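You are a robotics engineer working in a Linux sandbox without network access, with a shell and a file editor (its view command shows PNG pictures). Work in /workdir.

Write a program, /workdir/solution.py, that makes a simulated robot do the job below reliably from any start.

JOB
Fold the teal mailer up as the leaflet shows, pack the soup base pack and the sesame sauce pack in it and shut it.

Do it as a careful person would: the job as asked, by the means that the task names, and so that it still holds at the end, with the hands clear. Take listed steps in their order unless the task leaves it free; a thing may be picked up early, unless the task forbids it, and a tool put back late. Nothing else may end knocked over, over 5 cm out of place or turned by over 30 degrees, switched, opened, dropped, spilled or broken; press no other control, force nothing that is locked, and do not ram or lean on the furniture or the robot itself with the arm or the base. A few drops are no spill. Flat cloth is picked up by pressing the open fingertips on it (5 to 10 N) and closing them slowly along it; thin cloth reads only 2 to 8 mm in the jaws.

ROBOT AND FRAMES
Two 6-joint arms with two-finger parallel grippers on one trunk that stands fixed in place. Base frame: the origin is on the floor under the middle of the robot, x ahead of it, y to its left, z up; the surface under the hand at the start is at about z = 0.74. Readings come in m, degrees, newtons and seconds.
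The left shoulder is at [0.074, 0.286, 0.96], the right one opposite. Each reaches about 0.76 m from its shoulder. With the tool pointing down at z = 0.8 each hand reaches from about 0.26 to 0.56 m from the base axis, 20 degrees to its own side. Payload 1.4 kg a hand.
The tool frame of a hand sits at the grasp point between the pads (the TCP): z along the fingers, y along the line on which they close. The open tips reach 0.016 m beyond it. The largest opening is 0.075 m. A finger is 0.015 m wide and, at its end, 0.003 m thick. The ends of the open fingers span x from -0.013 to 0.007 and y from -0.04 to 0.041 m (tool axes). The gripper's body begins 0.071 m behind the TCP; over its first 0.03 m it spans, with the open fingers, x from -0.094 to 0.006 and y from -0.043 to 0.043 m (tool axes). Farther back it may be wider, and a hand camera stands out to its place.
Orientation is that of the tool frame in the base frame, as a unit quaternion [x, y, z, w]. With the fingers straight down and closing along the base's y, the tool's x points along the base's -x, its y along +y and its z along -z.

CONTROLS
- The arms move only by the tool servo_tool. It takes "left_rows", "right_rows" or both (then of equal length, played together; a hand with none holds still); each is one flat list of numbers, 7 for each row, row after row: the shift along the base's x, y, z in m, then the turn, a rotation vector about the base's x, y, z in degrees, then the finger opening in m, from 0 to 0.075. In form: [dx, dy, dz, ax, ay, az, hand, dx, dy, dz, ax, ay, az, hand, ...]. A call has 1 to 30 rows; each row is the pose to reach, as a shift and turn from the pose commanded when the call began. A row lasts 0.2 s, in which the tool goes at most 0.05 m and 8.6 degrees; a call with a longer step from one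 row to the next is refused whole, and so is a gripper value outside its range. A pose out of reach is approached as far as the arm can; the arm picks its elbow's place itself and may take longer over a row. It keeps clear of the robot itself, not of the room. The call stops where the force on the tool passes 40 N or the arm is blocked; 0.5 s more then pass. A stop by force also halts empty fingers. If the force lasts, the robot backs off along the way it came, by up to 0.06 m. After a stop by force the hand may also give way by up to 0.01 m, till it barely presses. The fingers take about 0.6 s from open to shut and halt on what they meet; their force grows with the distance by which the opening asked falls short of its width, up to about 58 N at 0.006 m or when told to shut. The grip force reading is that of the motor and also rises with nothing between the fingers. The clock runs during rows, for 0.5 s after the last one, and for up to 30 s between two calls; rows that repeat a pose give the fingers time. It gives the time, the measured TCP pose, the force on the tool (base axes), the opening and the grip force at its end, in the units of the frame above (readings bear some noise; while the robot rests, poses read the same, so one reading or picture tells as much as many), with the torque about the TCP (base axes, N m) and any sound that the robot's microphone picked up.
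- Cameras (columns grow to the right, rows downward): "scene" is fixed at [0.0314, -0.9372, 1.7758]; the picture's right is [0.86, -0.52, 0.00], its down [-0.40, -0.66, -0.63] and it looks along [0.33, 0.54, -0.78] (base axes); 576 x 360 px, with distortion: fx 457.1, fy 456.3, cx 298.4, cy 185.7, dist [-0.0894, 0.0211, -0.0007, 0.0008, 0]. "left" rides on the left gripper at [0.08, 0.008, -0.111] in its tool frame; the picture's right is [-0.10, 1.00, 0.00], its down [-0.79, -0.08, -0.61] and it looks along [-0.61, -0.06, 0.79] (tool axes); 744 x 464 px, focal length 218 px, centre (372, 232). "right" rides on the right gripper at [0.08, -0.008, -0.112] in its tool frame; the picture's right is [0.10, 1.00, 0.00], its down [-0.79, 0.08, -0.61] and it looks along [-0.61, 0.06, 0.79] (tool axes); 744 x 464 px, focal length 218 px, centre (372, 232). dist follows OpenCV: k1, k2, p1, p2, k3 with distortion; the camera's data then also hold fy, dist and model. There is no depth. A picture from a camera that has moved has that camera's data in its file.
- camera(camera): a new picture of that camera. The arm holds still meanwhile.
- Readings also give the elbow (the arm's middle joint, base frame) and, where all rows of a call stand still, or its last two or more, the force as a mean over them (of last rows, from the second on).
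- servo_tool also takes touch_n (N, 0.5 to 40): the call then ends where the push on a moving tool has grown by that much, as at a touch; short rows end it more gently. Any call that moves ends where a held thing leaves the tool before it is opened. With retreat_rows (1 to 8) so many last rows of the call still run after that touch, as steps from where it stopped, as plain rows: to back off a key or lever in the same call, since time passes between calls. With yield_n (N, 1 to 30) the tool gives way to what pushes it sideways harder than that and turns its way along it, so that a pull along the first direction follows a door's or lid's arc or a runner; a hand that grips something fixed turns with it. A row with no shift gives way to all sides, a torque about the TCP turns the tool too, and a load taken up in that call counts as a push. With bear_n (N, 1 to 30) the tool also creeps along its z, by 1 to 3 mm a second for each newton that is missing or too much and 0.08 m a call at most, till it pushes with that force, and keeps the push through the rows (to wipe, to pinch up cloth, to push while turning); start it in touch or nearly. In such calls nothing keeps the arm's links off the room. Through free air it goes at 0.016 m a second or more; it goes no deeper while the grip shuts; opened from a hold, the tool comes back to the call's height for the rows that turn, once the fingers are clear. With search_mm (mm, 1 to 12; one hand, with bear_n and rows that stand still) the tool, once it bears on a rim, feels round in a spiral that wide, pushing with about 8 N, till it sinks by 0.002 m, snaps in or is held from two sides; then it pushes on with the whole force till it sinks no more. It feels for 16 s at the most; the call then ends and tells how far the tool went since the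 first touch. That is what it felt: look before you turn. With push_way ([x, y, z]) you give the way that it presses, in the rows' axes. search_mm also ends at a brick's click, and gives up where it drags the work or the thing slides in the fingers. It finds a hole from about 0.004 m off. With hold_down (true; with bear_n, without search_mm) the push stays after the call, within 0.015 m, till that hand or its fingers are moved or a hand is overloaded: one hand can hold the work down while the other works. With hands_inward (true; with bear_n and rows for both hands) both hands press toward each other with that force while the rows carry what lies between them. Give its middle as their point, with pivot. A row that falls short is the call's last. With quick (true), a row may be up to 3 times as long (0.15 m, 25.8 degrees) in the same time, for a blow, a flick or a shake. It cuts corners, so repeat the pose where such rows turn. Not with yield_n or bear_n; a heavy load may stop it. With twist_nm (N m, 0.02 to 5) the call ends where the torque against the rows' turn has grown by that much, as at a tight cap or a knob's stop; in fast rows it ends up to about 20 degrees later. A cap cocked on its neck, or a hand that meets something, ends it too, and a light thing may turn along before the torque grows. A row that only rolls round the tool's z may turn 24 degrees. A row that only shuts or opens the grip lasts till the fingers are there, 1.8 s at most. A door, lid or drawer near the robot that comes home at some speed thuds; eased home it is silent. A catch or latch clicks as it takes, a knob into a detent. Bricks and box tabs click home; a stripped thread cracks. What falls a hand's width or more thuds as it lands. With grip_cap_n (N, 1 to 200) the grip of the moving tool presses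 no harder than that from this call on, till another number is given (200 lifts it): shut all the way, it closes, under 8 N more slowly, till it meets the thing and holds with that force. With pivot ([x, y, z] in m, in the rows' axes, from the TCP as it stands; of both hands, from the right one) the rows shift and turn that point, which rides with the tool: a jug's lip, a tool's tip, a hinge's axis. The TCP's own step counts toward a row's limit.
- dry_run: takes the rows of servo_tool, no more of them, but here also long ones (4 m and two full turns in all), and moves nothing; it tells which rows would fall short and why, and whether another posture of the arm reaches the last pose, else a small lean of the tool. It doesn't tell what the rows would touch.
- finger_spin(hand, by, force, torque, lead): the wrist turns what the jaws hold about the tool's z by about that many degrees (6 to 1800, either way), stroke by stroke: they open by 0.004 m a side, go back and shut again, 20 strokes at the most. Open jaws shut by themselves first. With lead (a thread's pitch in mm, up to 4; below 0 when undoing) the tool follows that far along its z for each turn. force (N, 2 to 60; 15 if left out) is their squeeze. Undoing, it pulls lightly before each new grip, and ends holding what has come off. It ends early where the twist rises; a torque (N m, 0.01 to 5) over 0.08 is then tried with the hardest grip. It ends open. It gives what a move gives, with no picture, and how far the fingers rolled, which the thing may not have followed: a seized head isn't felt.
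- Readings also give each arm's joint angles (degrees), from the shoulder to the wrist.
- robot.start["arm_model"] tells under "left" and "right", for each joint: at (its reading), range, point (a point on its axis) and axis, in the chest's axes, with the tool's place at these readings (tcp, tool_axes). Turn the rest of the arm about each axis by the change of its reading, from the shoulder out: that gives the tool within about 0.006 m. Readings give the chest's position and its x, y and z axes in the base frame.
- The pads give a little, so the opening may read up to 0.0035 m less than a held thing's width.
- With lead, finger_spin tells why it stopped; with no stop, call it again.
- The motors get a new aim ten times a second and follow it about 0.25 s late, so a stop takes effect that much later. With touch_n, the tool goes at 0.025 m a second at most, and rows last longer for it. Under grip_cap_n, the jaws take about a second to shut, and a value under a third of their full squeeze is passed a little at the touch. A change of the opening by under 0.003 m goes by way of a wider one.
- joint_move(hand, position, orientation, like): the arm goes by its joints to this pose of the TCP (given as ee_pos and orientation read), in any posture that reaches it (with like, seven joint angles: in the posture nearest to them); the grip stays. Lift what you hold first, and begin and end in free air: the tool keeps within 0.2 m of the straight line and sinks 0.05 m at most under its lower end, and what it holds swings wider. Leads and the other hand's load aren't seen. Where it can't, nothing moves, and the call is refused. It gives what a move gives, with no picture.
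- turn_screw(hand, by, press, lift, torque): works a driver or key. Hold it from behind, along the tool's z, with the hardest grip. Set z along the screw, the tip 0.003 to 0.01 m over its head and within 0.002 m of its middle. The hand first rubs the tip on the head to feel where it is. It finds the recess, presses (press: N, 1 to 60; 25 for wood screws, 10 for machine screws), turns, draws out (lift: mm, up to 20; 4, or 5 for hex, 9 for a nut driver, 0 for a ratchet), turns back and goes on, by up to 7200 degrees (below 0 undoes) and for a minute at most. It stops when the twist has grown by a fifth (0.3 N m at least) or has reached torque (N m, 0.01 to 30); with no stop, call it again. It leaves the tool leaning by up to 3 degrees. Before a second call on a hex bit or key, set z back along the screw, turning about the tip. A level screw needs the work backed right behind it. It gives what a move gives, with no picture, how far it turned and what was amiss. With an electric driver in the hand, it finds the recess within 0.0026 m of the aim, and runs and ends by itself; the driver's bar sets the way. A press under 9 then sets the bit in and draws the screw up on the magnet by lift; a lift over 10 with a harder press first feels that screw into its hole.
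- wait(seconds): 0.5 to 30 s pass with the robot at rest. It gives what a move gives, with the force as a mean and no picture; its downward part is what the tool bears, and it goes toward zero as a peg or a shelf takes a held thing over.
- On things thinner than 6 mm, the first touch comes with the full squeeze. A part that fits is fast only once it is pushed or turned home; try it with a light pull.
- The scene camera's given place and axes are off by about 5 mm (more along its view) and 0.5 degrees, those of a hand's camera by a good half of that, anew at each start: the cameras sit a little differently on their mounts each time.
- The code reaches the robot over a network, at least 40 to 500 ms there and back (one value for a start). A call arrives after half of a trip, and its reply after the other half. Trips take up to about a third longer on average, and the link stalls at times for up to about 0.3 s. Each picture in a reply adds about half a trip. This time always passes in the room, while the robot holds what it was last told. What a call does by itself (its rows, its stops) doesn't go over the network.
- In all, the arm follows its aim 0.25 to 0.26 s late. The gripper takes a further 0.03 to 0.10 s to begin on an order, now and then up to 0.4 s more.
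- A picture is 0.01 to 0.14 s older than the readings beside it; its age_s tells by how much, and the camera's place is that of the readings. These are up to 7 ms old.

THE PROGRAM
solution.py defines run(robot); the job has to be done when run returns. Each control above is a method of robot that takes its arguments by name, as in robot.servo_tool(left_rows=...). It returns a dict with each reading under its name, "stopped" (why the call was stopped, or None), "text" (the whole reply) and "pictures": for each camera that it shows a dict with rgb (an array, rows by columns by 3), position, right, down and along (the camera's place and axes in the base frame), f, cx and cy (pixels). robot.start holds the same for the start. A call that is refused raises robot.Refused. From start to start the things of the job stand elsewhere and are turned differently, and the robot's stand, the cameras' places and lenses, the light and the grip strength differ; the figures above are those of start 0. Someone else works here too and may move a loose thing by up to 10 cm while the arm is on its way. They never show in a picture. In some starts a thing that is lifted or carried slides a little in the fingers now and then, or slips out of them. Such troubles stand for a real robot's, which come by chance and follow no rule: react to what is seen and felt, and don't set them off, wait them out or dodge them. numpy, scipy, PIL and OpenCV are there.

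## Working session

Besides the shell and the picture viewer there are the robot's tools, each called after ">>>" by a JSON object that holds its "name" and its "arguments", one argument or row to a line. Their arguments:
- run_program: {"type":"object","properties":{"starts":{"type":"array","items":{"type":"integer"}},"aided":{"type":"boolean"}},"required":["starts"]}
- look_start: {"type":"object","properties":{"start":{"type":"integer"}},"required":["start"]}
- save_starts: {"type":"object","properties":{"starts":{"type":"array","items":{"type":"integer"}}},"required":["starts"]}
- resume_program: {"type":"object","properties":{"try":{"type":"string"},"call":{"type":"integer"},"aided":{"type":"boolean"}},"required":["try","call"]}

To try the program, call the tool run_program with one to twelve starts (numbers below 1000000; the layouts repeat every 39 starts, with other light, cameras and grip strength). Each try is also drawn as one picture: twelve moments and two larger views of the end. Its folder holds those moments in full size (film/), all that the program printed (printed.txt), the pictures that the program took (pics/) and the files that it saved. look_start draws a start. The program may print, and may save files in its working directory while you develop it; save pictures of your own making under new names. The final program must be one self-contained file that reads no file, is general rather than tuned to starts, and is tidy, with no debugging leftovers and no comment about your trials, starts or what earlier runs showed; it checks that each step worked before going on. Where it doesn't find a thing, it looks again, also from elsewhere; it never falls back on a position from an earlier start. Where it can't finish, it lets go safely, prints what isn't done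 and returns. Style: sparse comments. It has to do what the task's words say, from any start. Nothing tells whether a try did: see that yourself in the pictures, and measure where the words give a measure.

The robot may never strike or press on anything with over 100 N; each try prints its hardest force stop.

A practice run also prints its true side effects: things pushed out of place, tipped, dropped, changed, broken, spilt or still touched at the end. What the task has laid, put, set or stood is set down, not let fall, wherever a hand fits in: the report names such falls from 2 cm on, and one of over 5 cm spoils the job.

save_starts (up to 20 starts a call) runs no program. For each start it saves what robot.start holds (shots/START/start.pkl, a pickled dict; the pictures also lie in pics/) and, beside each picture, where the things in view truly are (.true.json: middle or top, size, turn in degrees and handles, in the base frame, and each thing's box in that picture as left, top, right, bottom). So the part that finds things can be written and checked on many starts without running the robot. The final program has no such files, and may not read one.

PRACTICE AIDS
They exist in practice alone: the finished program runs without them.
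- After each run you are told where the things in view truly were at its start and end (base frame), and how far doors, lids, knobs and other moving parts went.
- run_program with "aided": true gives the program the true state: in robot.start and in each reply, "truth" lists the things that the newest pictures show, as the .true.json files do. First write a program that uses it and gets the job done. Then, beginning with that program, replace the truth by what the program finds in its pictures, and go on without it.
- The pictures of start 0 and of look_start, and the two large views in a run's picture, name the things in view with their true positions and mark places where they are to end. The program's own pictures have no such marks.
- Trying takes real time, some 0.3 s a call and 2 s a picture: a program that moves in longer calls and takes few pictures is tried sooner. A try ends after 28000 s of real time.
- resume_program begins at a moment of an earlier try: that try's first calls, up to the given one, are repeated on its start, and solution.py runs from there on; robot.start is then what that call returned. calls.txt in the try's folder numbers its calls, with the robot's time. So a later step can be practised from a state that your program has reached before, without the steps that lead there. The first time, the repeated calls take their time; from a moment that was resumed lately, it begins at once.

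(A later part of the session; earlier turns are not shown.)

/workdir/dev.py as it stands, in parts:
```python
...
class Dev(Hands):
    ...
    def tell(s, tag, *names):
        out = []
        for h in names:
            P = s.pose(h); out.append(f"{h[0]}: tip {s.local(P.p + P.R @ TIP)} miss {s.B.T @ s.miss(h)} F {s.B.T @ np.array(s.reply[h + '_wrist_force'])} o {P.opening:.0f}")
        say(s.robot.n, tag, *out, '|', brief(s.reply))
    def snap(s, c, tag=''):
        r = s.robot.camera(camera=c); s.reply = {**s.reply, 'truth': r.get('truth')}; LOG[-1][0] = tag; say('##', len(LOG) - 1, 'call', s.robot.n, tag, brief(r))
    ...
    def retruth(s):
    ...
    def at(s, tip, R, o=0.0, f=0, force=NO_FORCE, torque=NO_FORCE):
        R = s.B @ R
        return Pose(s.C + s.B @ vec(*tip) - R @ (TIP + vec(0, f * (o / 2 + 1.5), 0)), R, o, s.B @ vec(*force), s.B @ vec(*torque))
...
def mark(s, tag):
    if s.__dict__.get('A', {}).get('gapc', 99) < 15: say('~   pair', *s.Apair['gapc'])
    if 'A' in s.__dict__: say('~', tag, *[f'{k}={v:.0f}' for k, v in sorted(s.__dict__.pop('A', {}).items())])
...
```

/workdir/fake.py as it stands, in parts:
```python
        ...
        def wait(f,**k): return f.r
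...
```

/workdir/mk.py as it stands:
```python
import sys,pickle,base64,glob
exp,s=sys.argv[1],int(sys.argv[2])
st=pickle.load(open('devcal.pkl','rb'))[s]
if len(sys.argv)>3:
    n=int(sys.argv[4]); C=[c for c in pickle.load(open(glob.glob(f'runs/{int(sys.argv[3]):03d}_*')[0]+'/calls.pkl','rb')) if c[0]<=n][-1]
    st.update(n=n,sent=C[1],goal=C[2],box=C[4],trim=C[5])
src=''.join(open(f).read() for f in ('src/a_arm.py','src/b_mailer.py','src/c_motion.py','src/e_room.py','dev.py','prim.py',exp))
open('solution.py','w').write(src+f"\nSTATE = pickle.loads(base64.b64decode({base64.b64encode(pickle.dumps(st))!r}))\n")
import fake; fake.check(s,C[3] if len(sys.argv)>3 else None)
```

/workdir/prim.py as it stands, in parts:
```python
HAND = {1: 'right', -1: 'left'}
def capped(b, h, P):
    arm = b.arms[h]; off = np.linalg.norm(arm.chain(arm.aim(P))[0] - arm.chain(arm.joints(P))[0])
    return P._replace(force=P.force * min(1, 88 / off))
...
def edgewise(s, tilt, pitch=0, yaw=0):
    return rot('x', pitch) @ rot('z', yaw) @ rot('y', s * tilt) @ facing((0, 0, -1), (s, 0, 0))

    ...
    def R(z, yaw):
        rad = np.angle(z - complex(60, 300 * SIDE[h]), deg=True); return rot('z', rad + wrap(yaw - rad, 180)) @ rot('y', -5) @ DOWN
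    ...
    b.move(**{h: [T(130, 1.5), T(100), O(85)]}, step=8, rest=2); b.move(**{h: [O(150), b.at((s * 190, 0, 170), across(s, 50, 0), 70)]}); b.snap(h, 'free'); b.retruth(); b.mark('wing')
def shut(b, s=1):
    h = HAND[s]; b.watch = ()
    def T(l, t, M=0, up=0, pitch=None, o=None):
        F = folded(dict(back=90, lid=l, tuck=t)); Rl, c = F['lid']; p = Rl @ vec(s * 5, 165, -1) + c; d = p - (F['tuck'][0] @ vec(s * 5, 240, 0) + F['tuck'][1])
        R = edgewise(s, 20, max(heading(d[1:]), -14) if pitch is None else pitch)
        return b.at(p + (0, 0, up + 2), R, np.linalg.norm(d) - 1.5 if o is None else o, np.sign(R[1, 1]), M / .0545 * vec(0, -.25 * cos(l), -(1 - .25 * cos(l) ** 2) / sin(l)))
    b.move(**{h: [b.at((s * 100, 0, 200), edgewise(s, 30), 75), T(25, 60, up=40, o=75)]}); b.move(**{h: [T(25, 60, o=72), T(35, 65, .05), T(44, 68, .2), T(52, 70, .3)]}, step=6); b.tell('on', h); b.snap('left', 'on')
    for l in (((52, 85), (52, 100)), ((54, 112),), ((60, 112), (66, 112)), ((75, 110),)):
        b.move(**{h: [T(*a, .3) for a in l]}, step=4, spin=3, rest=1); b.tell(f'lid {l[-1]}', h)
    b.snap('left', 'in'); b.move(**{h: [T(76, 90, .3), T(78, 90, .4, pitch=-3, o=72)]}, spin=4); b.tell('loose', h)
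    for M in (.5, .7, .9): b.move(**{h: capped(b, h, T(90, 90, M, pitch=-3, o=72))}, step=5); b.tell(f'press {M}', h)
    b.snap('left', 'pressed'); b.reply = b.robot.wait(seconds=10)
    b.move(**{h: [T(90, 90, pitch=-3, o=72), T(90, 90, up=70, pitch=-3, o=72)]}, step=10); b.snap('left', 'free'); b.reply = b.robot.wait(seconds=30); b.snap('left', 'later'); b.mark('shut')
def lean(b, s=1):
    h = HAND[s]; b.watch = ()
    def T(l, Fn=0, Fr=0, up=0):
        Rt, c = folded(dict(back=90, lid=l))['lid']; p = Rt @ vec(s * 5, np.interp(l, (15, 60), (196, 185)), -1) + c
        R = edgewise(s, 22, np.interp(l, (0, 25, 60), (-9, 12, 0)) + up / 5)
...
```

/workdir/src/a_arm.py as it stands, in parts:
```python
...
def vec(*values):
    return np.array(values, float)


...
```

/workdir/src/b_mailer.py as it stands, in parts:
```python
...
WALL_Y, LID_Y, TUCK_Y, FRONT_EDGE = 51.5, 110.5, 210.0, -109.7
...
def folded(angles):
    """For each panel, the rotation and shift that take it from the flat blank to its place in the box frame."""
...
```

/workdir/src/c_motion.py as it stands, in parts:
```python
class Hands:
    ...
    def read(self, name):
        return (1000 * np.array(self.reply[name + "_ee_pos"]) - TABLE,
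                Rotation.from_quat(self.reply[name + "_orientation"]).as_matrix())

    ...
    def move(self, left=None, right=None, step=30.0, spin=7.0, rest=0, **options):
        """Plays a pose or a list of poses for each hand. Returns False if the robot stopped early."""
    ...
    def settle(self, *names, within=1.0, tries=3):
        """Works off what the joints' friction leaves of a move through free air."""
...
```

>>> {"name": "resume_program", "arguments": {
  "try": "065_start38",
  "call": 338,
  "aided": true
}}

```text
start 38: the program ran to its end; ended at 800 s after 33 calls; force stops 0; side effects: none; picture: runs/067_start38/film.png
truly, at the start (base frame, m): teal mailer middle [0.376, -0.141, 0.741], turned -92.0 degrees; soup base pack middle [0.367, 0.159, 0.748], turned 19.0 degrees; teal mailer inside top [0.38, -0.141, 0.743], turned -92.0 degrees; sesame sauce pack middle [0.517, 0.159, 0.748], turned 48.0 degrees; teal mailer right front ear middle [0.292, -0.245, 0.741], turned to -0.0 degrees (shut 90.0, open 0.0); teal mailer right outer wall middle [0.371, -0.259, 0.741], turned to -0.0 degrees (shut 90.0, open 0.0); teal mailer front wall middle [0.295, -0.137, 0.741], turned to 0.0 degrees (shut 90.0, open 0.0); teal mailer right wall top middle [0.37, -0.291, 0.741], turned to -0.0 degrees (shut 90.0, open 0.0); teal mailer right inner wall middle [0.368, -0.323, 0.741], turned to -0.0 degrees (shut 90.0, open 0.0); teal mailer right back ear middle [0.451, -0.251, 0.741], turned to 0.0 degrees (shut 90.0, open 0.0); teal mailer back wall middle [0.457, -0.144, 0.741], turned to -0.0 degrees (shut 90.0, open 0.0); teal mailer left front ear middle [0.301, -0.03, 0.741], turned to -0.0 degrees (shut 90.0,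 open 0.0); teal mailer left outer wall middle [0.381, -0.023, 0.741], turned to -0.0 degrees (shut 90.0, open 0.0); teal mailer right lid wing middle [0.532, -0.246, 0.741], turned to 0.0 degrees (shut 90.0, open 0.0); teal mailer left back ear middle [0.46, -0.036, 0.741], turned to 0.0 degrees (shut 90.0, open 0.0); teal mailer lid middle [0.536, -0.147, 0.741], turned to -0.0 degrees (shut 90.0, open 0.0)
truly, at the end (base frame, m): teal mailer middle [0.396, -0.037, 0.741], turned -95.0 degrees; sesame sauce pack middle [0.39, -0.034, 0.768], turned -95.0 degrees; teal mailer tuck flap middle [0.341, -0.033, 0.848], turned to 59.1 degrees (shut 90.0, open 0.0); teal mailer lid middle [0.405, -0.038, 0.829], turned to 53.3 degrees (shut 90.0, open 0.0); teal mailer right lid wing middle [0.386, -0.113, 0.812], turned to 91.5 degrees (shut 90.0, open 0.0); teal mailer front wall middle [0.345, -0.033, 0.771], turned to 91.3 degrees (shut 90.0, open 0.0); teal mailer left lid wing middle [0.399, 0.039, 0.812], turned to 90.9 degrees (shut 90.0, open 0.0); teal mailer right wall top middle [0.388, -0.122, 0.801], turned to 78.0 degrees (shut 90.0, open 0.0); teal mailer left wall top middle [0.403, 0.047, 0.801], turned to 79.5 degrees (shut 90.0, open 0.0); teal mailer right inner wall middle [0.389, -0.119, 0.773], turned to 101.1 degrees (shut 90.0, open 0.0); teal mailer right outer wall middle [0.388, -0.126, 0.771], turned to 89.7 degrees (shut 90.0, open 0.0); teal mailer back wall middle [0.446, -0.042, 0.771], turned to 91.3 degrees (shut 90.0, open 0.0); teal mailer left outer wall middle [0.404, 0.051, 0.771], turned to 89.6 degrees (shut 90.0, open 0.0); leaflet middle [0.796, 0.05, 0.873], turned -89.0 degrees
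truly, parts that move: teal mailer right front ear turns from 90 (shut) to 0 (open) degrees: -0 at the start, -0 to 89.5 on the way, 89.5 at the end; teal mailer right outer wall turns from 90 (shut) to 0 (open) degrees: -0 at the start, -0 to 89.7 on the way, 89.7 at the end; teal mailer front wall turns from 90 (shut) to 0 (open) degrees: 0 at the start, 0 to 91.3 on the way, 91.3 at the end; teal mailer right wall top turns from 90 (shut) to 0 (open) degrees: -0 at the start, -0 to 78.1 on the way, 78 at the end; teal mailer right inner wall turns from 90 (shut) to 0 (open) degrees: -0 at the start, -0 to 101.1 on the way, 101.1 at the end; teal mailer right back ear turns from 90 (shut) to 0 (open) degrees: 0 at the start, 0 to 0 on the way, 0 at the end; teal mailer back wall turns from 90 (shut) to 0 (open) degrees: -0 at the start, -0 to 91.3 on the way, 91.3 at the end; teal mailer left front ear turns from 90 (shut) to 0 (open) degrees: -0 at the start, -0 to 89.5 on the way, 89.5 at the end
```

```bash
cd /workdir && ./ll 1 2 3 4 5 6
```

```text
## 0 call 339 box=[374,-38,741],-96,0 fw=84 llw=91 rlw=92 tf=73
box [374. -37.9] -96.4
345 on r: tip [4.9 36.8 145.6] miss [-0.1 -4.9 -3.1] F [1.2 -3.4 1.1] o 40 | box=[374,-38,741],-96,0 bw=89 fw=84 l=4 llw=91 rlw=92 tf=110
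346 lid 14 r: tip [4.1 16.1 139.3] miss [-0.9 -0.7 -4. ] F [-1.6 3.8 5.5] o 30 | box=[374,-38,741],-96,0 bw=91 fw=84 l=14 llw=91 rlw=92 tf=118
347 lid 30 r: tip [4.3 0. 129.7] miss [-0.7 3.5 0. ] F [-2.9 5. 5.1] o 30 | box=[374,-38,741],-96,0 bw=91 fw=84 l=26 llw=91 rlw=92 tf=117
348 lid 50 r: tip [4.6 -23.5 111.6] miss [-0.4 -1.2 0.7] F [-1.8 2.8 2.8] o 30 | box=[374,-38,741],-96,0 bw=91 fw=84 l=49 llw=91 rlw=92 tf=96
349 lid 62 r: tip [6. -31.8 97.7] miss [1. -2.2 0.1] F [1.2 -2.2 3.3] o 30 | box=[374,-38,741],-96,0 bw=91 fw=84 l=62 llw=91 rlw=92 tf=79
## 1 call 352 leant box=[389,-38,741],-96,0 bw=91 fw=84 l=36 llw=91 rlw=92 tf=74
box [389.4 -37.7] -95.6
354 on r: tip [7.3 -21.3 91.9] miss [2.3 1. -11.8] F [-3.8 5.5 2.4] o 63 | box=[390,-38,741],-95,0 bw=91 fw=84 l=62 llw=91 rlw=92 tf=74
## 2 call 355 on box=[390,-38,741],-95,0 bw=91 fw=84 l=62 llw=91 rlw=92 tf=74
356 lid (52, 100) r: tip [8.7 -24.6 84.3] miss [3.7 -7.8 -13.7] F [-2.8 2.1 2.5] o 51 | box=[389,-38,741],-95,0 bw=91 fw=84 l=68 llw=91 rlw=92 tf=83
357 lid (54, 112) r: tip [11.3 -28.2 80.2] miss [6.3 -13. -14.2] F [-0.9 1.6 1.4] o 46 | box=[389,-39,741],-96,0 bw=91 fw=84 l=73 llw=91 rlw=92 tf=77
358 lid (66, 112) r: tip [11.6 -33. 68.1] miss [6.6 -12.7 -11.6] F [-0.3 0.6 3.7] o 46 | box=[389,-39,741],-96,0 bw=91 fw=89 l=82 llw=91 rlw=92 tf=69
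359 lid (75, 110) r: tip [9.5 -31.9 61.7] miss [4.5 -9.2 -6.6] F [0.7 -1.9 7.8] o 46 | box=[394,-38,741],-95,0 bw=91 fw=91 l=84 llw=91 rlw=92 tf=69
## 3 call 360 in box=[394,-38,741],-95,0 bw=91 fw=91 l=84 llw=91 rlw=92 tf=69
361 loose r: tip [8.8 -39.8 70.8] miss [3.8 -1.1 -7.4] F [-2. 1.6 3.2] o 69 | box=[395,-38,741],-95,0 bw=91 fw=91 l=85 llw=91 rlw=92 tf=62
362 press 0.5 r: tip [8.7 -40.3 69. ] miss [3.7 0.1 2. ] F [0.4 -1.2 11. ] o 72 | box=[396,-38,741],-95,0 bw=91 fw=91 l=86 llw=91 rlw=92 tf=54
363 press 0.7 r: tip [7.9 -39.4 69.4] miss [2.9 1. 2.5] F [0.2 -0.7 15.7] o 72 | box=[396,-38,741],-95,0 bw=91 fw=91 l=86 llw=91 rlw=92 tf=50
364 press 0.9 r: tip [8.5 -38.7 69.2] miss [3.5 1.7 2.2] F [0. -2.5 18.1] o 72 | box=[396,-38,741],-95,0 bw=91 fw=91 l=86 llw=91 rlw=92 tf=48
## 4 call 365 pressed box=[396,-38,741],-95,0 bw=91 fw=91 l=86 llw=91 rlw=92 tf=48
## 5 call 368 free box=[396,-37,741],-95,0 bw=91 fw=91 l=53 llw=91 rlw=92 tf=59
## 6 call 370 later box=[396,-37,741],-95,0 bw=91 fw=91 l=53 llw=91 rlw=92 tf=59
## 7 call 371 box=[396,-37,741],-95,0 bw=91 fw=91 l=53 llw=91 rlw=92 tf=59
```

View /workdir/v/a.png

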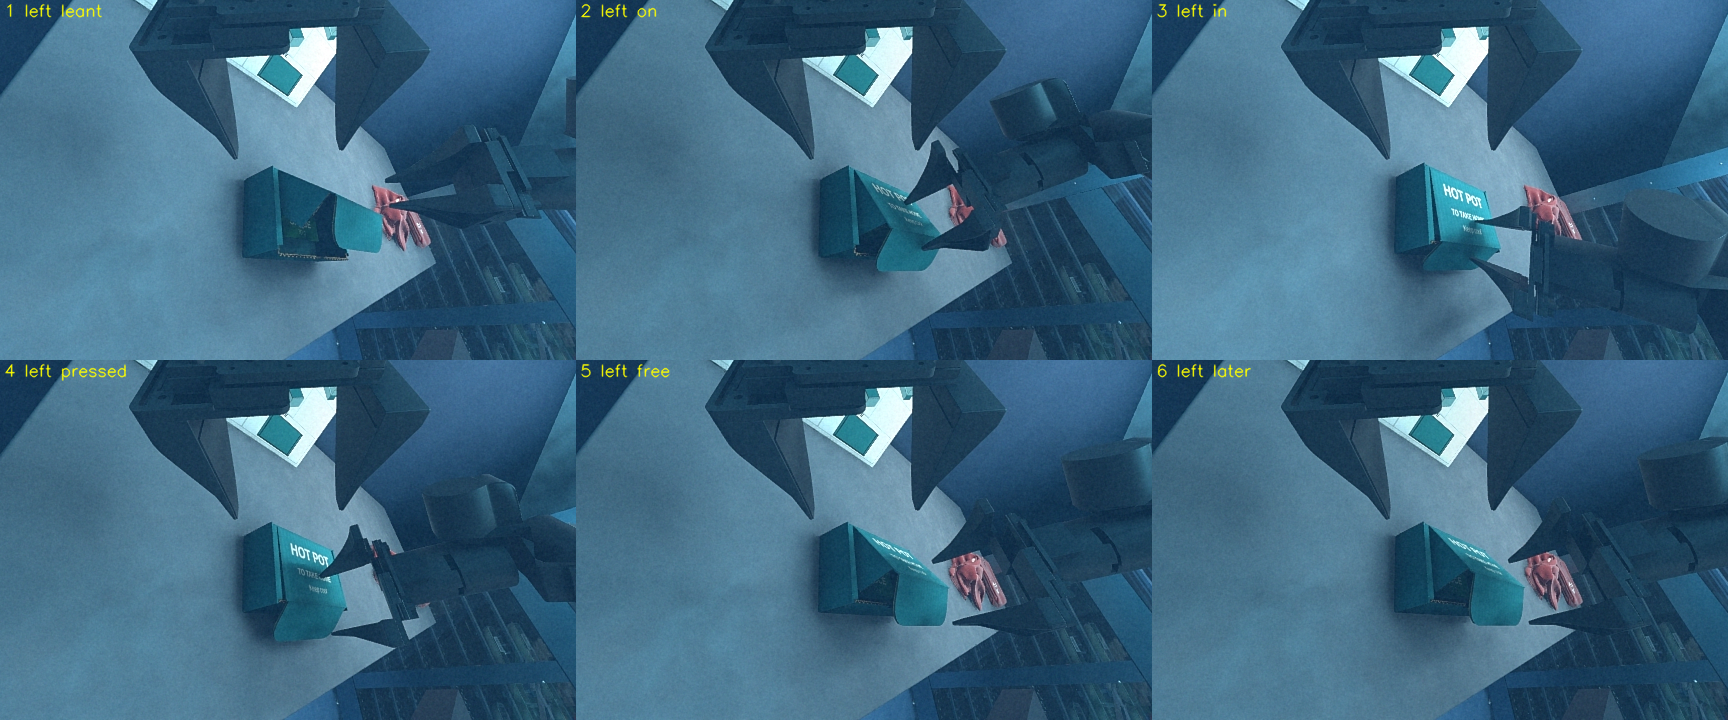

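```bash
cd /workdir && python3 - <<'E'
s=open('prim.py').read()
c=s.rindex('def shut(b, s=1):')
s=s[:c]+'''def shut(b, s=1):
    h = HAND[s]; b.watch = ()
    def T(l, a, o, pitch, M=0, Fr=0, up=0):
        Rt, c = folded(dict(back=91, lid=l))['lid']; p = Rt @ vec(s * 3, TUCK_Y - a, -1) + c; R = edgewise(s, 22, pitch)
        return b.at(p + (0, 0, up), R, o, np.sign(R[1, 1]), 1000 * M / (99.5 - a) * Rt[:, 2] - Fr * Rt[:, 1])
    b.move(**{h: [b.at((s * 120, 20, 220), edgewise(s, 25), 40), T(-6, 14, 40, 3, up=60)]}); b.move(**{h: T(-6, 14, 40, -3, up=32)}, step=15); b.settle(h); b.move(**{h: T(-6, 13, 40, -9, 0, 3.3)}, step=5); b.tell('on', h)
    b.move(**{h: [T(0, 13, 31, -9, 0, 3.3), T(7, 13, 31, -4, .1, 3), T(14, 13, 31, 0, .18, 3), T(24, 16, 34, 3, .19, 3)]}, step=8); b.tell('24', h)
    b.move(**{h: [T(34, 24, 46, -3, .18, 2.5), T(43, 33, 58, -8, .17, 2), T(50, 42, 64, -10, .165, 2)]}, step=8); b.settle(h, within=2); b.tell('50', h); b.snap('left', 'on')
    for l in (((50, 42, 52, -4, .165, 1),), ((52, 42, 41, 3, .165, 1),)):
        b.move(**{h: [T(*a) for a in l]}, step=4, spin=3, rest=1); b.settle(h, within=2); b.tell(f'lid {l[-1]}', h)
    for l in (((58, 42, 41, 9, .165, 1), (64, 42, 41, 15, .165, 1)), ((70, 42, 41, 21, .165, 1), (76, 42, 41, 26, .165, 1))):
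        b.move(**{h: [T(*a) for a in l]}, step=4, spin=3, rest=1); b.tell(f'lid {l[-1]}', h)
    b.snap('left', 'in'); b.move(**{h: [T(77, 42, 50, 16, .17), T(79, 42, 72, -3, .17)]}, spin=4); b.tell('loose', h)
    for M in (.25, .5, .8): b.move(**{h: capped(b, h, T(90, 42, 72, -3, M))}, step=5); b.tell(f'press {M}', h)
    b.snap('left', 'pressed'); b.reply = b.robot.wait(seconds=10)
    b.move(**{h: [T(90, 42, 72, -3), T(90, 42, 72, -3, up=70)]}, step=10); b.snap('left', 'free'); b.reply = b.robot.wait(seconds=30); b.snap('left', 'later'); b.mark('shut')
'''
open('prim.py','w').write(s)
E
cat > e9.py <<'E'
def main(b):
    b.snap('left'); b.retruth(); shut(b)
    b.snap('scene')
E
python3 mk.py e9.py 38 65 338
```

```text
~ shut gap=106 gapc=108 rbody=108 rcam=120 roff=-32 rslack=19 rx=261
fake ok
```

>>> {"name": "resume_program", "arguments": {
  "try": "065_start38",
  "call": 338,
  "aided": true
}}

```text
start 38: the program ran to its end; ended at 790 s after 31 calls; force stops 0; side effects: kit box flap is still touched; picture: runs/068_start38/film.png
truly, at the start (base frame, m): teal mailer middle [0.376, -0.141, 0.741], turned -92.0 degrees; soup base pack middle [0.367, 0.159, 0.748], turned 19.0 degrees; teal mailer inside top [0.38, -0.141, 0.743], turned -92.0 degrees; sesame sauce pack middle [0.517, 0.159, 0.748], turned 48.0 degrees; teal mailer right front ear middle [0.292, -0.245, 0.741], turned to -0.0 degrees (shut 90.0, open 0.0); teal mailer right outer wall middle [0.371, -0.259, 0.741], turned to -0.0 degrees (shut 90.0, open 0.0); teal mailer front wall middle [0.295, -0.137, 0.741], turned to 0.0 degrees (shut 90.0, open 0.0); teal mailer right wall top middle [0.37, -0.291, 0.741], turned to -0.0 degrees (shut 90.0,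 open 0.0); teal mailer right inner wall middle [0.368, -0.323, 0.741], turned to -0.0 degrees (shut 90.0, open 0.0); teal mailer right back ear middle [0.451, -0.251, 0.741], turned to 0.0 degrees (shut 90.0, open 0.0); teal mailer back wall middle [0.457, -0.144, 0.741], turned to -0.0 degrees (shut 90.0, open 0.0); teal mailer left front ear middle [0.301, -0.03, 0.741], turned to -0.0 degrees (shut 90.0, open 0.0); teal mailer left outer wall middle [0.381, -0.023, 0.741], turned to -0.0 degrees (shut 90.0, open 0.0); teal mailer right lid wing middle [0.532, -0.246, 0.741], turned to 0.0 degrees (shut 90.0, open 0.0); teal mailer left back ear middle [0.46, -0.036, 0.741], turned to 0.0 degrees (shut 90.0, open 0.0); teal mailer lid middle [0.536, -0.147, 0.741], turned to -0.0 degrees (shut 90.0, open 0.0)
truly, at the end (base frame, m): teal mailer middle [0.319, -0.042, 0.741], turned -96.0 degrees; soup base pack middle [0.342, -0.042, 0.751], turned -96.0 degrees; teal mailer inside top [0.322, -0.042, 0.743], turned -96.0 degrees; sesame sauce pack middle [0.343, -0.041, 0.768], turned -96.0 degrees; teal mailer tuck flap middle [0.321, -0.042, 0.896], turned to 76.4 degrees (shut 90.0, open 0.0); teal mailer lid middle [0.36, -0.046, 0.849], turned to 19.1 degrees (shut 90.0, open 0.0); teal mailer right lid wing middle [0.332, -0.12, 0.843], turned to 91.4 degrees (shut 90.0, open 0.0); teal mailer left lid wing middle [0.347, 0.033, 0.843], turned to 90.8 degrees (shut 90.0, open 0.0); teal mailer right wall top middle [0.31, -0.126, 0.801], turned to 78.0 degrees (shut 90.0, open 0.0); teal mailer back wall middle [0.372, -0.047, 0.771], turned to 86.3 degrees (shut 90.0, open 0.0); teal mailer left wall top middle [0.327, 0.043, 0.801], turned to 79.3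 degrees (shut 90.0, open 0.0); teal mailer front wall middle [0.264, -0.036, 0.771], turned to 83.5 degrees (shut 90.0, open 0.0); teal mailer right inner wall middle [0.31, -0.123, 0.773], turned to 101.2 degrees (shut 90.0, open 0.0); teal mailer right outer wall middle [0.31, -0.13, 0.771], turned to 89.6 degrees (shut 90.0, open 0.0); teal mailer right front ear middle [0.278, -0.123, 0.772], turned to 89.4 degrees (shut 90.0, open 0.0); teal mailer left outer wall middle [0.327, 0.046, 0.771], turned to 89.6 degrees (shut 90.0, open 0.0)
truly, parts that move: teal mailer right front ear turns from 90 (shut) to 0 (open) degrees: -0 at the start, -0 to 89.4 on the way, 89.4 at the end; teal mailer right outer wall turns from 90 (shut) to 0 (open) degrees: -0 at the start, -0 to 89.7 on the way, 89.6 at the end; teal mailer front wall turns from 90 (shut) to 0 (open) degrees: 0 at the start, 0 to 83.6 on the way, 83.5 at the end; teal mailer right wall top turns from 90 (shut) to 0 (open) degrees: -0 at the start, -0 to 78.1 on the way, 78 at the end; teal mailer right inner wall turns from 90 (shut) to 0 (open) degrees: -0 at the start, -0 to 101.2 on the way, 101.2 at the end; teal mailer right back ear turns from 90 (shut) to 0 (open) degrees: 0 at the start, 0 to 0 on the way, 0 at the end; teal mailer back wall turns from 90 (shut) to 0 (open) degrees: -0 at the start, -0 to 91.3 on the way, 86.3 at the end; teal mailer left front ear turns from 90 (shut) to 0 (open) degrees: -0 at the start, -0 to 89.4 on the way, 89.4 at the end
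```

```bash
cd /workdir && ./ll 1 2 3 5
```

```text
## 0 call 339 box=[374,-38,741],-96,0 fw=84 llw=91 rlw=92 tf=73
box [374. -37.9] -96.4
344 on r: tip [3.2 35.8 146.7] miss [0.2 -3.5 -3.1] F [-1.9 2.5 3.3] o 40 | box=[374,-38,741],-96,0 bw=89 fw=84 l=4 llw=91 rlw=92 tf=109
345 24 r: tip [3.4 4.7 135.1] miss [0.4 5.8 -1.2] F [2. -4.1 1.1] o 32 | box=[372,-38,741],-97,0 bw=91 fw=84 l=20 llw=91 rlw=92 tf=114
349 50 r: tip [1. -16.2 103.5] miss [-2. 9.4 -1. ] F [-0.8 1.5 3.3] o 64 | box=[371,-38,741],-97,0 bw=91 fw=84 l=39 llw=91 rlw=92 tf=98
## 1 call 350 on box=[371,-38,741],-97,0 bw=91 fw=84 l=39 llw=91 rlw=92 tf=98
351 lid (50, 42, 52, -4, 0.165, 1) r: tip [3.2 -20.7 101. ] miss [0.2 -0.6 0.5] F [0.8 -1.6 1.4] o 50 | box=[361,-38,741],-98,0 bw=91 fw=84 l=41 llw=91 rlw=92 tf=115
 !! 352 ['stopped in row 4 (right hand): the held thing left the tool; the commanded pose is now the measured one']
355 lid (52, 42, 41, 3, 0.165, 1) r: tip [3.1 -15.8 94.7] miss [0.1 0.1 -1.3] F [-4. 2.8 2.9] o 39 | box=[350,-35,741],-98,0 bw=91 fw=84 l=36 llw=91 rlw=92 tf=142
356 lid (64, 42, 41, 15, 0.165, 1) r: tip [3.7 -16.6 83.3] miss [0.7 5.2 1.9] F [-3.5 1.6 5.1] o 40 | box=[348,-34,741],-99,0 bw=91 fw=84 l=41 llw=91 rlw=92 tf=145
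357 lid (76, 42, 41, 26, 0.165, 1) r: tip [2.9 -12. 74.7] miss [-0.1 12.8 8.5] F [-2.5 3.2 5.3] o 44 | box=[346,-34,741],-99,0 bw=91 fw=84 l=32 llw=91 rlw=92 tf=132
## 2 call 358 in box=[346,-34,741],-99,0 bw=91 fw=84 l=32 llw=91 rlw=92 tf=136
359 loose r: tip [3.2 -17.6 86.7] miss [0.2 25.5 11.8] F [0.4 -0.7 7.9] o 72 | box=[345,-34,741],-99,0 bw=90 fw=84 l=8 llw=91 rlw=92 tf=90
360 press 0.25 r: tip [2.3 -15.2 86.5] miss [-0.7 29.3 22.5] F [3.3 -1.6 14. ] o 72 | box=[345,-34,744],-99,2 bw=90 fw=84 l=10 llw=91 rlw=92 tf=90
361 press 0.5 r: tip [2.3 -2.3 82.7] miss [-0.7 42.2 18.8] F [1.8 0. 15.2] o 72 | box=[348,-35,756],-99,16 bw=90 fw=84 l=28 llw=91 rlw=92 tf=90
362 press 0.8 r: tip [3.2 9.5 76.1] miss [0.2 54. 12.2] F [-0.5 2.3 13.8] o 72 | box=[350,-36,766],-98,28 bw=88 fw=84 l=45 llw=91 rlw=92 tf=90
## 3 call 363 pressed box=[350,-36,766],-98,28 bw=88 fw=84 l=45 llw=91 rlw=92 tf=90
## 4 call 366 free box=[319,-42,741],-96,0 bw=86 fw=84 l=19 llw=91 rlw=92 tf=76
## 5 call 368 later box=[319,-42,741],-96,0 bw=86 fw=84 l=19 llw=91 rlw=91 tf=76
## 6 call 369 box=[319,-42,741],-96,0 bw=86 fw=84 l=19 llw=91 rlw=91 tf=76
```

```bash
cd /workdir && python3 - <<'E'
s=open('prim.py').read()
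c=s.rindex('def shut(b, s=1):')
s=s[:c]+'''def shut(b, s=1):
    h = HAND[s]; b.watch = ()
    def T(l, a, o, pitch, M=0, Fr=0, up=0):
        Rt, c = folded(dict(back=91, lid=l))['lid']; p = Rt @ vec(s * 3, TUCK_Y - a, -2) + c; R = edgewise(s, 30, pitch)
        return b.at(p + (0, 0, up), R, o, np.sign(R[1, 1]), 1000 * M / (99.5 - a) * Rt[:, 2] - Fr * Rt[:, 1])
    b.move(**{h: [b.at((s * 120, 20, 220), edgewise(s, 25), 40), T(-6, 14, 40, 3, up=60)]}); b.move(**{h: T(-6, 14, 40, -3, up=32)}, step=15); b.settle(h); b.move(**{h: T(-6, 13, 40, -9, 0, 3.3)}, step=5); b.tell('on', h)
    arc = lambda l: T(l, np.interp(l, (0, 30), (13, 19)), np.interp(l, (0, 30), (30, 31)), l - np.interp(l, (0, 30), (9, 19)), np.interp(l, (0, 14, 60), (0, .19, .17)), np.interp(l, (25, 55), (3.3, 1.3)))
    for l in ((0, 7, 14, 22, 30), (38, 46), (52, 58), (64,), (70,), (76,)):
        b.move(**{h: [arc(a) for a in l]}, step=8); b.tell(f'lid {l[-1]}', h)
    b.snap('left', 'in'); b.move(**{h: [T(77, 19, 33, 35, .17), T(80, 19, 33, 10, .17), T(82, 19, 33, -3, .17)]}, spin=4); b.tell('loose', h)
    for M in (.25, .6, 1.0): b.move(**{h: capped(b, h, T(91, 19, 33, -3, M))}, step=5); b.tell(f'press {M}', h)
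    b.snap('left', 'pressed'); b.reply = b.robot.wait(seconds=10)
    b.move(**{h: [T(90, 19, 33, -3), T(85, 19, 33, -3, up=90)]}, step=10); b.snap('left', 'free'); b.reply = b.robot.wait(seconds=30); b.snap('left', 'later'); b.mark('shut')
'''
open('prim.py','w').write(s)
E
python3 mk.py e9.py 38 65 338
```

```text
~ shut gap=120 gapc=121 rbody=65 rcam=81 roff=-44 rslack=20 rx=139
fake ok
```

```bash
cd /workdir && sed -i 's/R = edgewise(s, 30, pitch)/R = edgewise(s, 22, pitch)/; s/l - np.interp(l, (0, 30), (9, 19))/l - np.interp(l, (0, 30, 60, 76), (9, 20, 22, 27))/' prim.py && python3 mk.py e9.py 38 65 338
```

```text
~ shut gap=106 gapc=108 rbody=80 rcam=103 roff=-36 rslack=19 rx=213
fake ok
```

>>> {"name": "resume_program", "arguments": {
  "try": "065_start38",
  "call": 338,
  "aided": true
}}

```text
start 38: the program ran to its end; ended at 782 s after 25 calls; force stops 0; side effects: none; picture: runs/069_start38/film.png
truly, at the start (base frame, m): teal mailer middle [0.376, -0.141, 0.741], turned -92.0 degrees; soup base pack middle [0.367, 0.159, 0.748], turned 19.0 degrees; teal mailer inside top [0.38, -0.141, 0.743], turned -92.0 degrees; sesame sauce pack middle [0.517, 0.159, 0.748], turned 48.0 degrees; teal mailer right front ear middle [0.292, -0.245, 0.741], turned to -0.0 degrees (shut 90.0, open 0.0); teal mailer right outer wall middle [0.371, -0.259, 0.741], turned to -0.0 degrees (shut 90.0, open 0.0); teal mailer front wall middle [0.295, -0.137, 0.741], turned to 0.0 degrees (shut 90.0, open 0.0); teal mailer right wall top middle [0.37, -0.291, 0.741], turned to -0.0 degrees (shut 90.0, open 0.0); teal mailer right inner wall middle [0.368, -0.323, 0.741], turned to -0.0 degrees (shut 90.0, open 0.0); teal mailer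 right back ear middle [0.451, -0.251, 0.741], turned to 0.0 degrees (shut 90.0, open 0.0); teal mailer back wall middle [0.457, -0.144, 0.741], turned to -0.0 degrees (shut 90.0, open 0.0); teal mailer left front ear middle [0.301, -0.03, 0.741], turned to -0.0 degrees (shut 90.0, open 0.0); teal mailer left outer wall middle [0.381, -0.023, 0.741], turned to -0.0 degrees (shut 90.0, open 0.0); teal mailer right lid wing middle [0.532, -0.246, 0.741], turned to 0.0 degrees (shut 90.0, open 0.0); teal mailer left back ear middle [0.46, -0.036, 0.741], turned to 0.0 degrees (shut 90.0, open 0.0); teal mailer lid middle [0.536, -0.147, 0.741], turned to -0.0 degrees (shut 90.0, open 0.0)
truly, at the end (base frame, m): teal mailer lid middle [0.376, -0.037, 0.798], turned to 91.4 degrees (shut 90.0, open 0.0); teal mailer right wall top middle [0.365, -0.122, 0.801], turned to 78.0 degrees (shut 90.0, open 0.0); teal mailer front wall middle [0.321, -0.03, 0.77], turned to 82.2 degrees (shut 90.0, open 0.0); teal mailer tuck flap middle [0.327, -0.031, 0.77], turned to 88.0 degrees (shut 90.0, open 0.0); teal mailer left wall top middle [0.387, 0.047, 0.801], turned to 79.5 degrees (shut 90.0, open 0.0); teal mailer right lid wing middle [0.367, -0.113, 0.777], turned to 91.5 degrees (shut 90.0, open 0.0); teal mailer right front ear middle [0.332, -0.118, 0.772], turned to 89.4 degrees (shut 90.0, open 0.0); teal mailer right inner wall middle [0.365, -0.118, 0.773], turned to 101.1 degrees (shut 90.0, open 0.0); teal mailer left lid wing middle [0.387, 0.039, 0.777], turned to 90.9 degrees (shut 90.0, open 0.0); teal mailer left front ear middle [0.354, 0.051, 0.772], turned to 89.6 degrees (shut 90.0, open 0.0); teal mailer back wall middle [0.426, -0.044, 0.771], turned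 to 91.3 degrees (shut 90.0, open 0.0); teal mailer left inner wall middle [0.386, 0.043, 0.773], turned to 99.7 degrees (shut 90.0, open 0.0); teal mailer left outer wall middle [0.387, 0.05, 0.771], turned to 89.6 degrees (shut 90.0, open 0.0); leaflet middle [0.796, 0.05, 0.873], turned -89.0 degrees
truly, parts that move: teal mailer right front ear turns from 90 (shut) to 0 (open) degrees: -0 at the start, -0 to 89.4 on the way, 89.4 at the end; teal mailer right outer wall turns from 90 (shut) to 0 (open) degrees: -0 at the start, -0 to 89.6 on the way, 89.6 at the end; teal mailer front wall turns from 90 (shut) to 0 (open) degrees: 0 at the start, 0 to 83.6 on the way, 82.2 at the end; teal mailer right wall top turns from 90 (shut) to 0 (open) degrees: -0 at the start, -0 to 78.1 on the way, 78 at the end; teal mailer right inner wall turns from 90 (shut) to 0 (open) degrees: -0 at the start, -0 to 101.1 on the way, 101.1 at the end; teal mailer right back ear turns from 90 (shut) to 0 (open) degrees: 0 at the start, 0 to 0 on the way, 0 at the end; teal mailer back wall turns from 90 (shut) to 0 (open) degrees: -0 at the start, -0 to 91.3 on the way, 91.3 at the end; teal mailer left front ear turns from 90 (shut) to 0 (open) degrees: -0 at the start, -0 to 89.6 on the way, 89.6 at the end
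```

```bash
cd /workdir && ./ll 1 2 3 4
```

```text
## 0 call 339 box=[374,-38,741],-96,0 fw=84 llw=91 rlw=92 tf=73
box [374. -37.9] -96.4
345 on r: tip [4.3 35.1 147.7] miss [1.3 -5.2 -2.1] F [0.9 -2.2 0.8] o 40 | box=[374,-38,741],-96,0 bw=89 fw=84 l=3 llw=91 rlw=92 tf=106
346 lid 30 r: tip [4.7 -4.4 126.9] miss [1.7 0.3 -1.4] F [-0.9 2. 3.6] o 29 | box=[374,-38,741],-96,0 bw=91 fw=84 l=30 llw=91 rlw=92 tf=116
347 lid 46 r: tip [5.9 -21.6 108.2] miss [2.9 -0.2 -2.6] F [-3. 2.8 1.9] o 28 | box=[373,-38,741],-96,0 bw=91 fw=84 l=48 llw=91 rlw=92 tf=114
348 lid 58 r: tip [5.4 -32.1 93.8] miss [2.4 -1.6 -1.1] F [0.3 0.4 1.8] o 31 | box=[375,-38,741],-96,0 bw=91 fw=84 l=60 llw=91 rlw=92 tf=105
349 lid 64 r: tip [5.8 -36. 83.1] miss [2.8 -2.1 -3.5] F [-2.3 1.6 1.7] o 31 | box=[375,-38,741],-96,0 bw=91 fw=84 l=68 llw=91 rlw=92 tf=102
350 lid 70 r: tip [5.9 -38.5 74.3] miss [2.9 -1.9 -3.7] F [0.3 -0.9 4.7] o 31 | box=[375,-38,741],-96,0 bw=91 fw=84 l=73 llw=91 rlw=92 tf=101
351 lid 76 r: tip [4.4 -36.7 73.7] miss [1.4 1.6 4.6] F [1.6 -0.5 5.4] o 31 | box=[378,-37,741],-97,0 bw=91 fw=84 l=74 llw=91 rlw=92 tf=101
## 1 call 352 in box=[378,-37,741],-97,0 bw=91 fw=84 l=74 llw=91 rlw=92 tf=100
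353 loose r: tip [3.4 -46.1 74.1] miss [0.4 0.9 -0.6] F [1.6 -0.3 2. ] o 33 | box=[376,-37,741],-97,0 bw=91 fw=82 l=82 llw=91 rlw=92 tf=94
354 press 0.25 r: tip [3.2 -47. 61.1] miss [0.2 1.1 -1. ] F [-0.2 0.4 3.5] o 33 | box=[376,-37,741],-97,0 bw=91 fw=82 l=91 llw=91 rlw=92 tf=88
355 press 0.6 r: tip [3.4 -44.8 61.5] miss [0.4 3.3 -0.6] F [-2.2 1.7 7.8] o 33 | box=[376,-37,741],-97,0 bw=91 fw=82 l=91 llw=91 rlw=92 tf=88
356 press 1.0 r: tip [3.2 -44.2 62.2] miss [0.2 3.9 0. ] F [2. -4.8 12.1] o 33 | box=[376,-37,741],-97,0 bw=91 fw=82 l=91 llw=91 rlw=92 tf=88
## 2 call 357 pressed box=[376,-37,741],-97,0 bw=91 fw=82 l=91 llw=91 rlw=92 tf=88
## 3 call 360 free box=[376,-37,741],-97,0 bw=91 fw=82 l=91 llw=91 rlw=92 tf=88
## 4 call 362 later box=[376,-37,741],-97,0 bw=91 fw=82 l=91 llw=91 rlw=92 tf=88
## 5 call 363 box=[376,-37,741],-97,0 bw=91 fw=82 l=91 llw=91 rlw=92 tf=88
```

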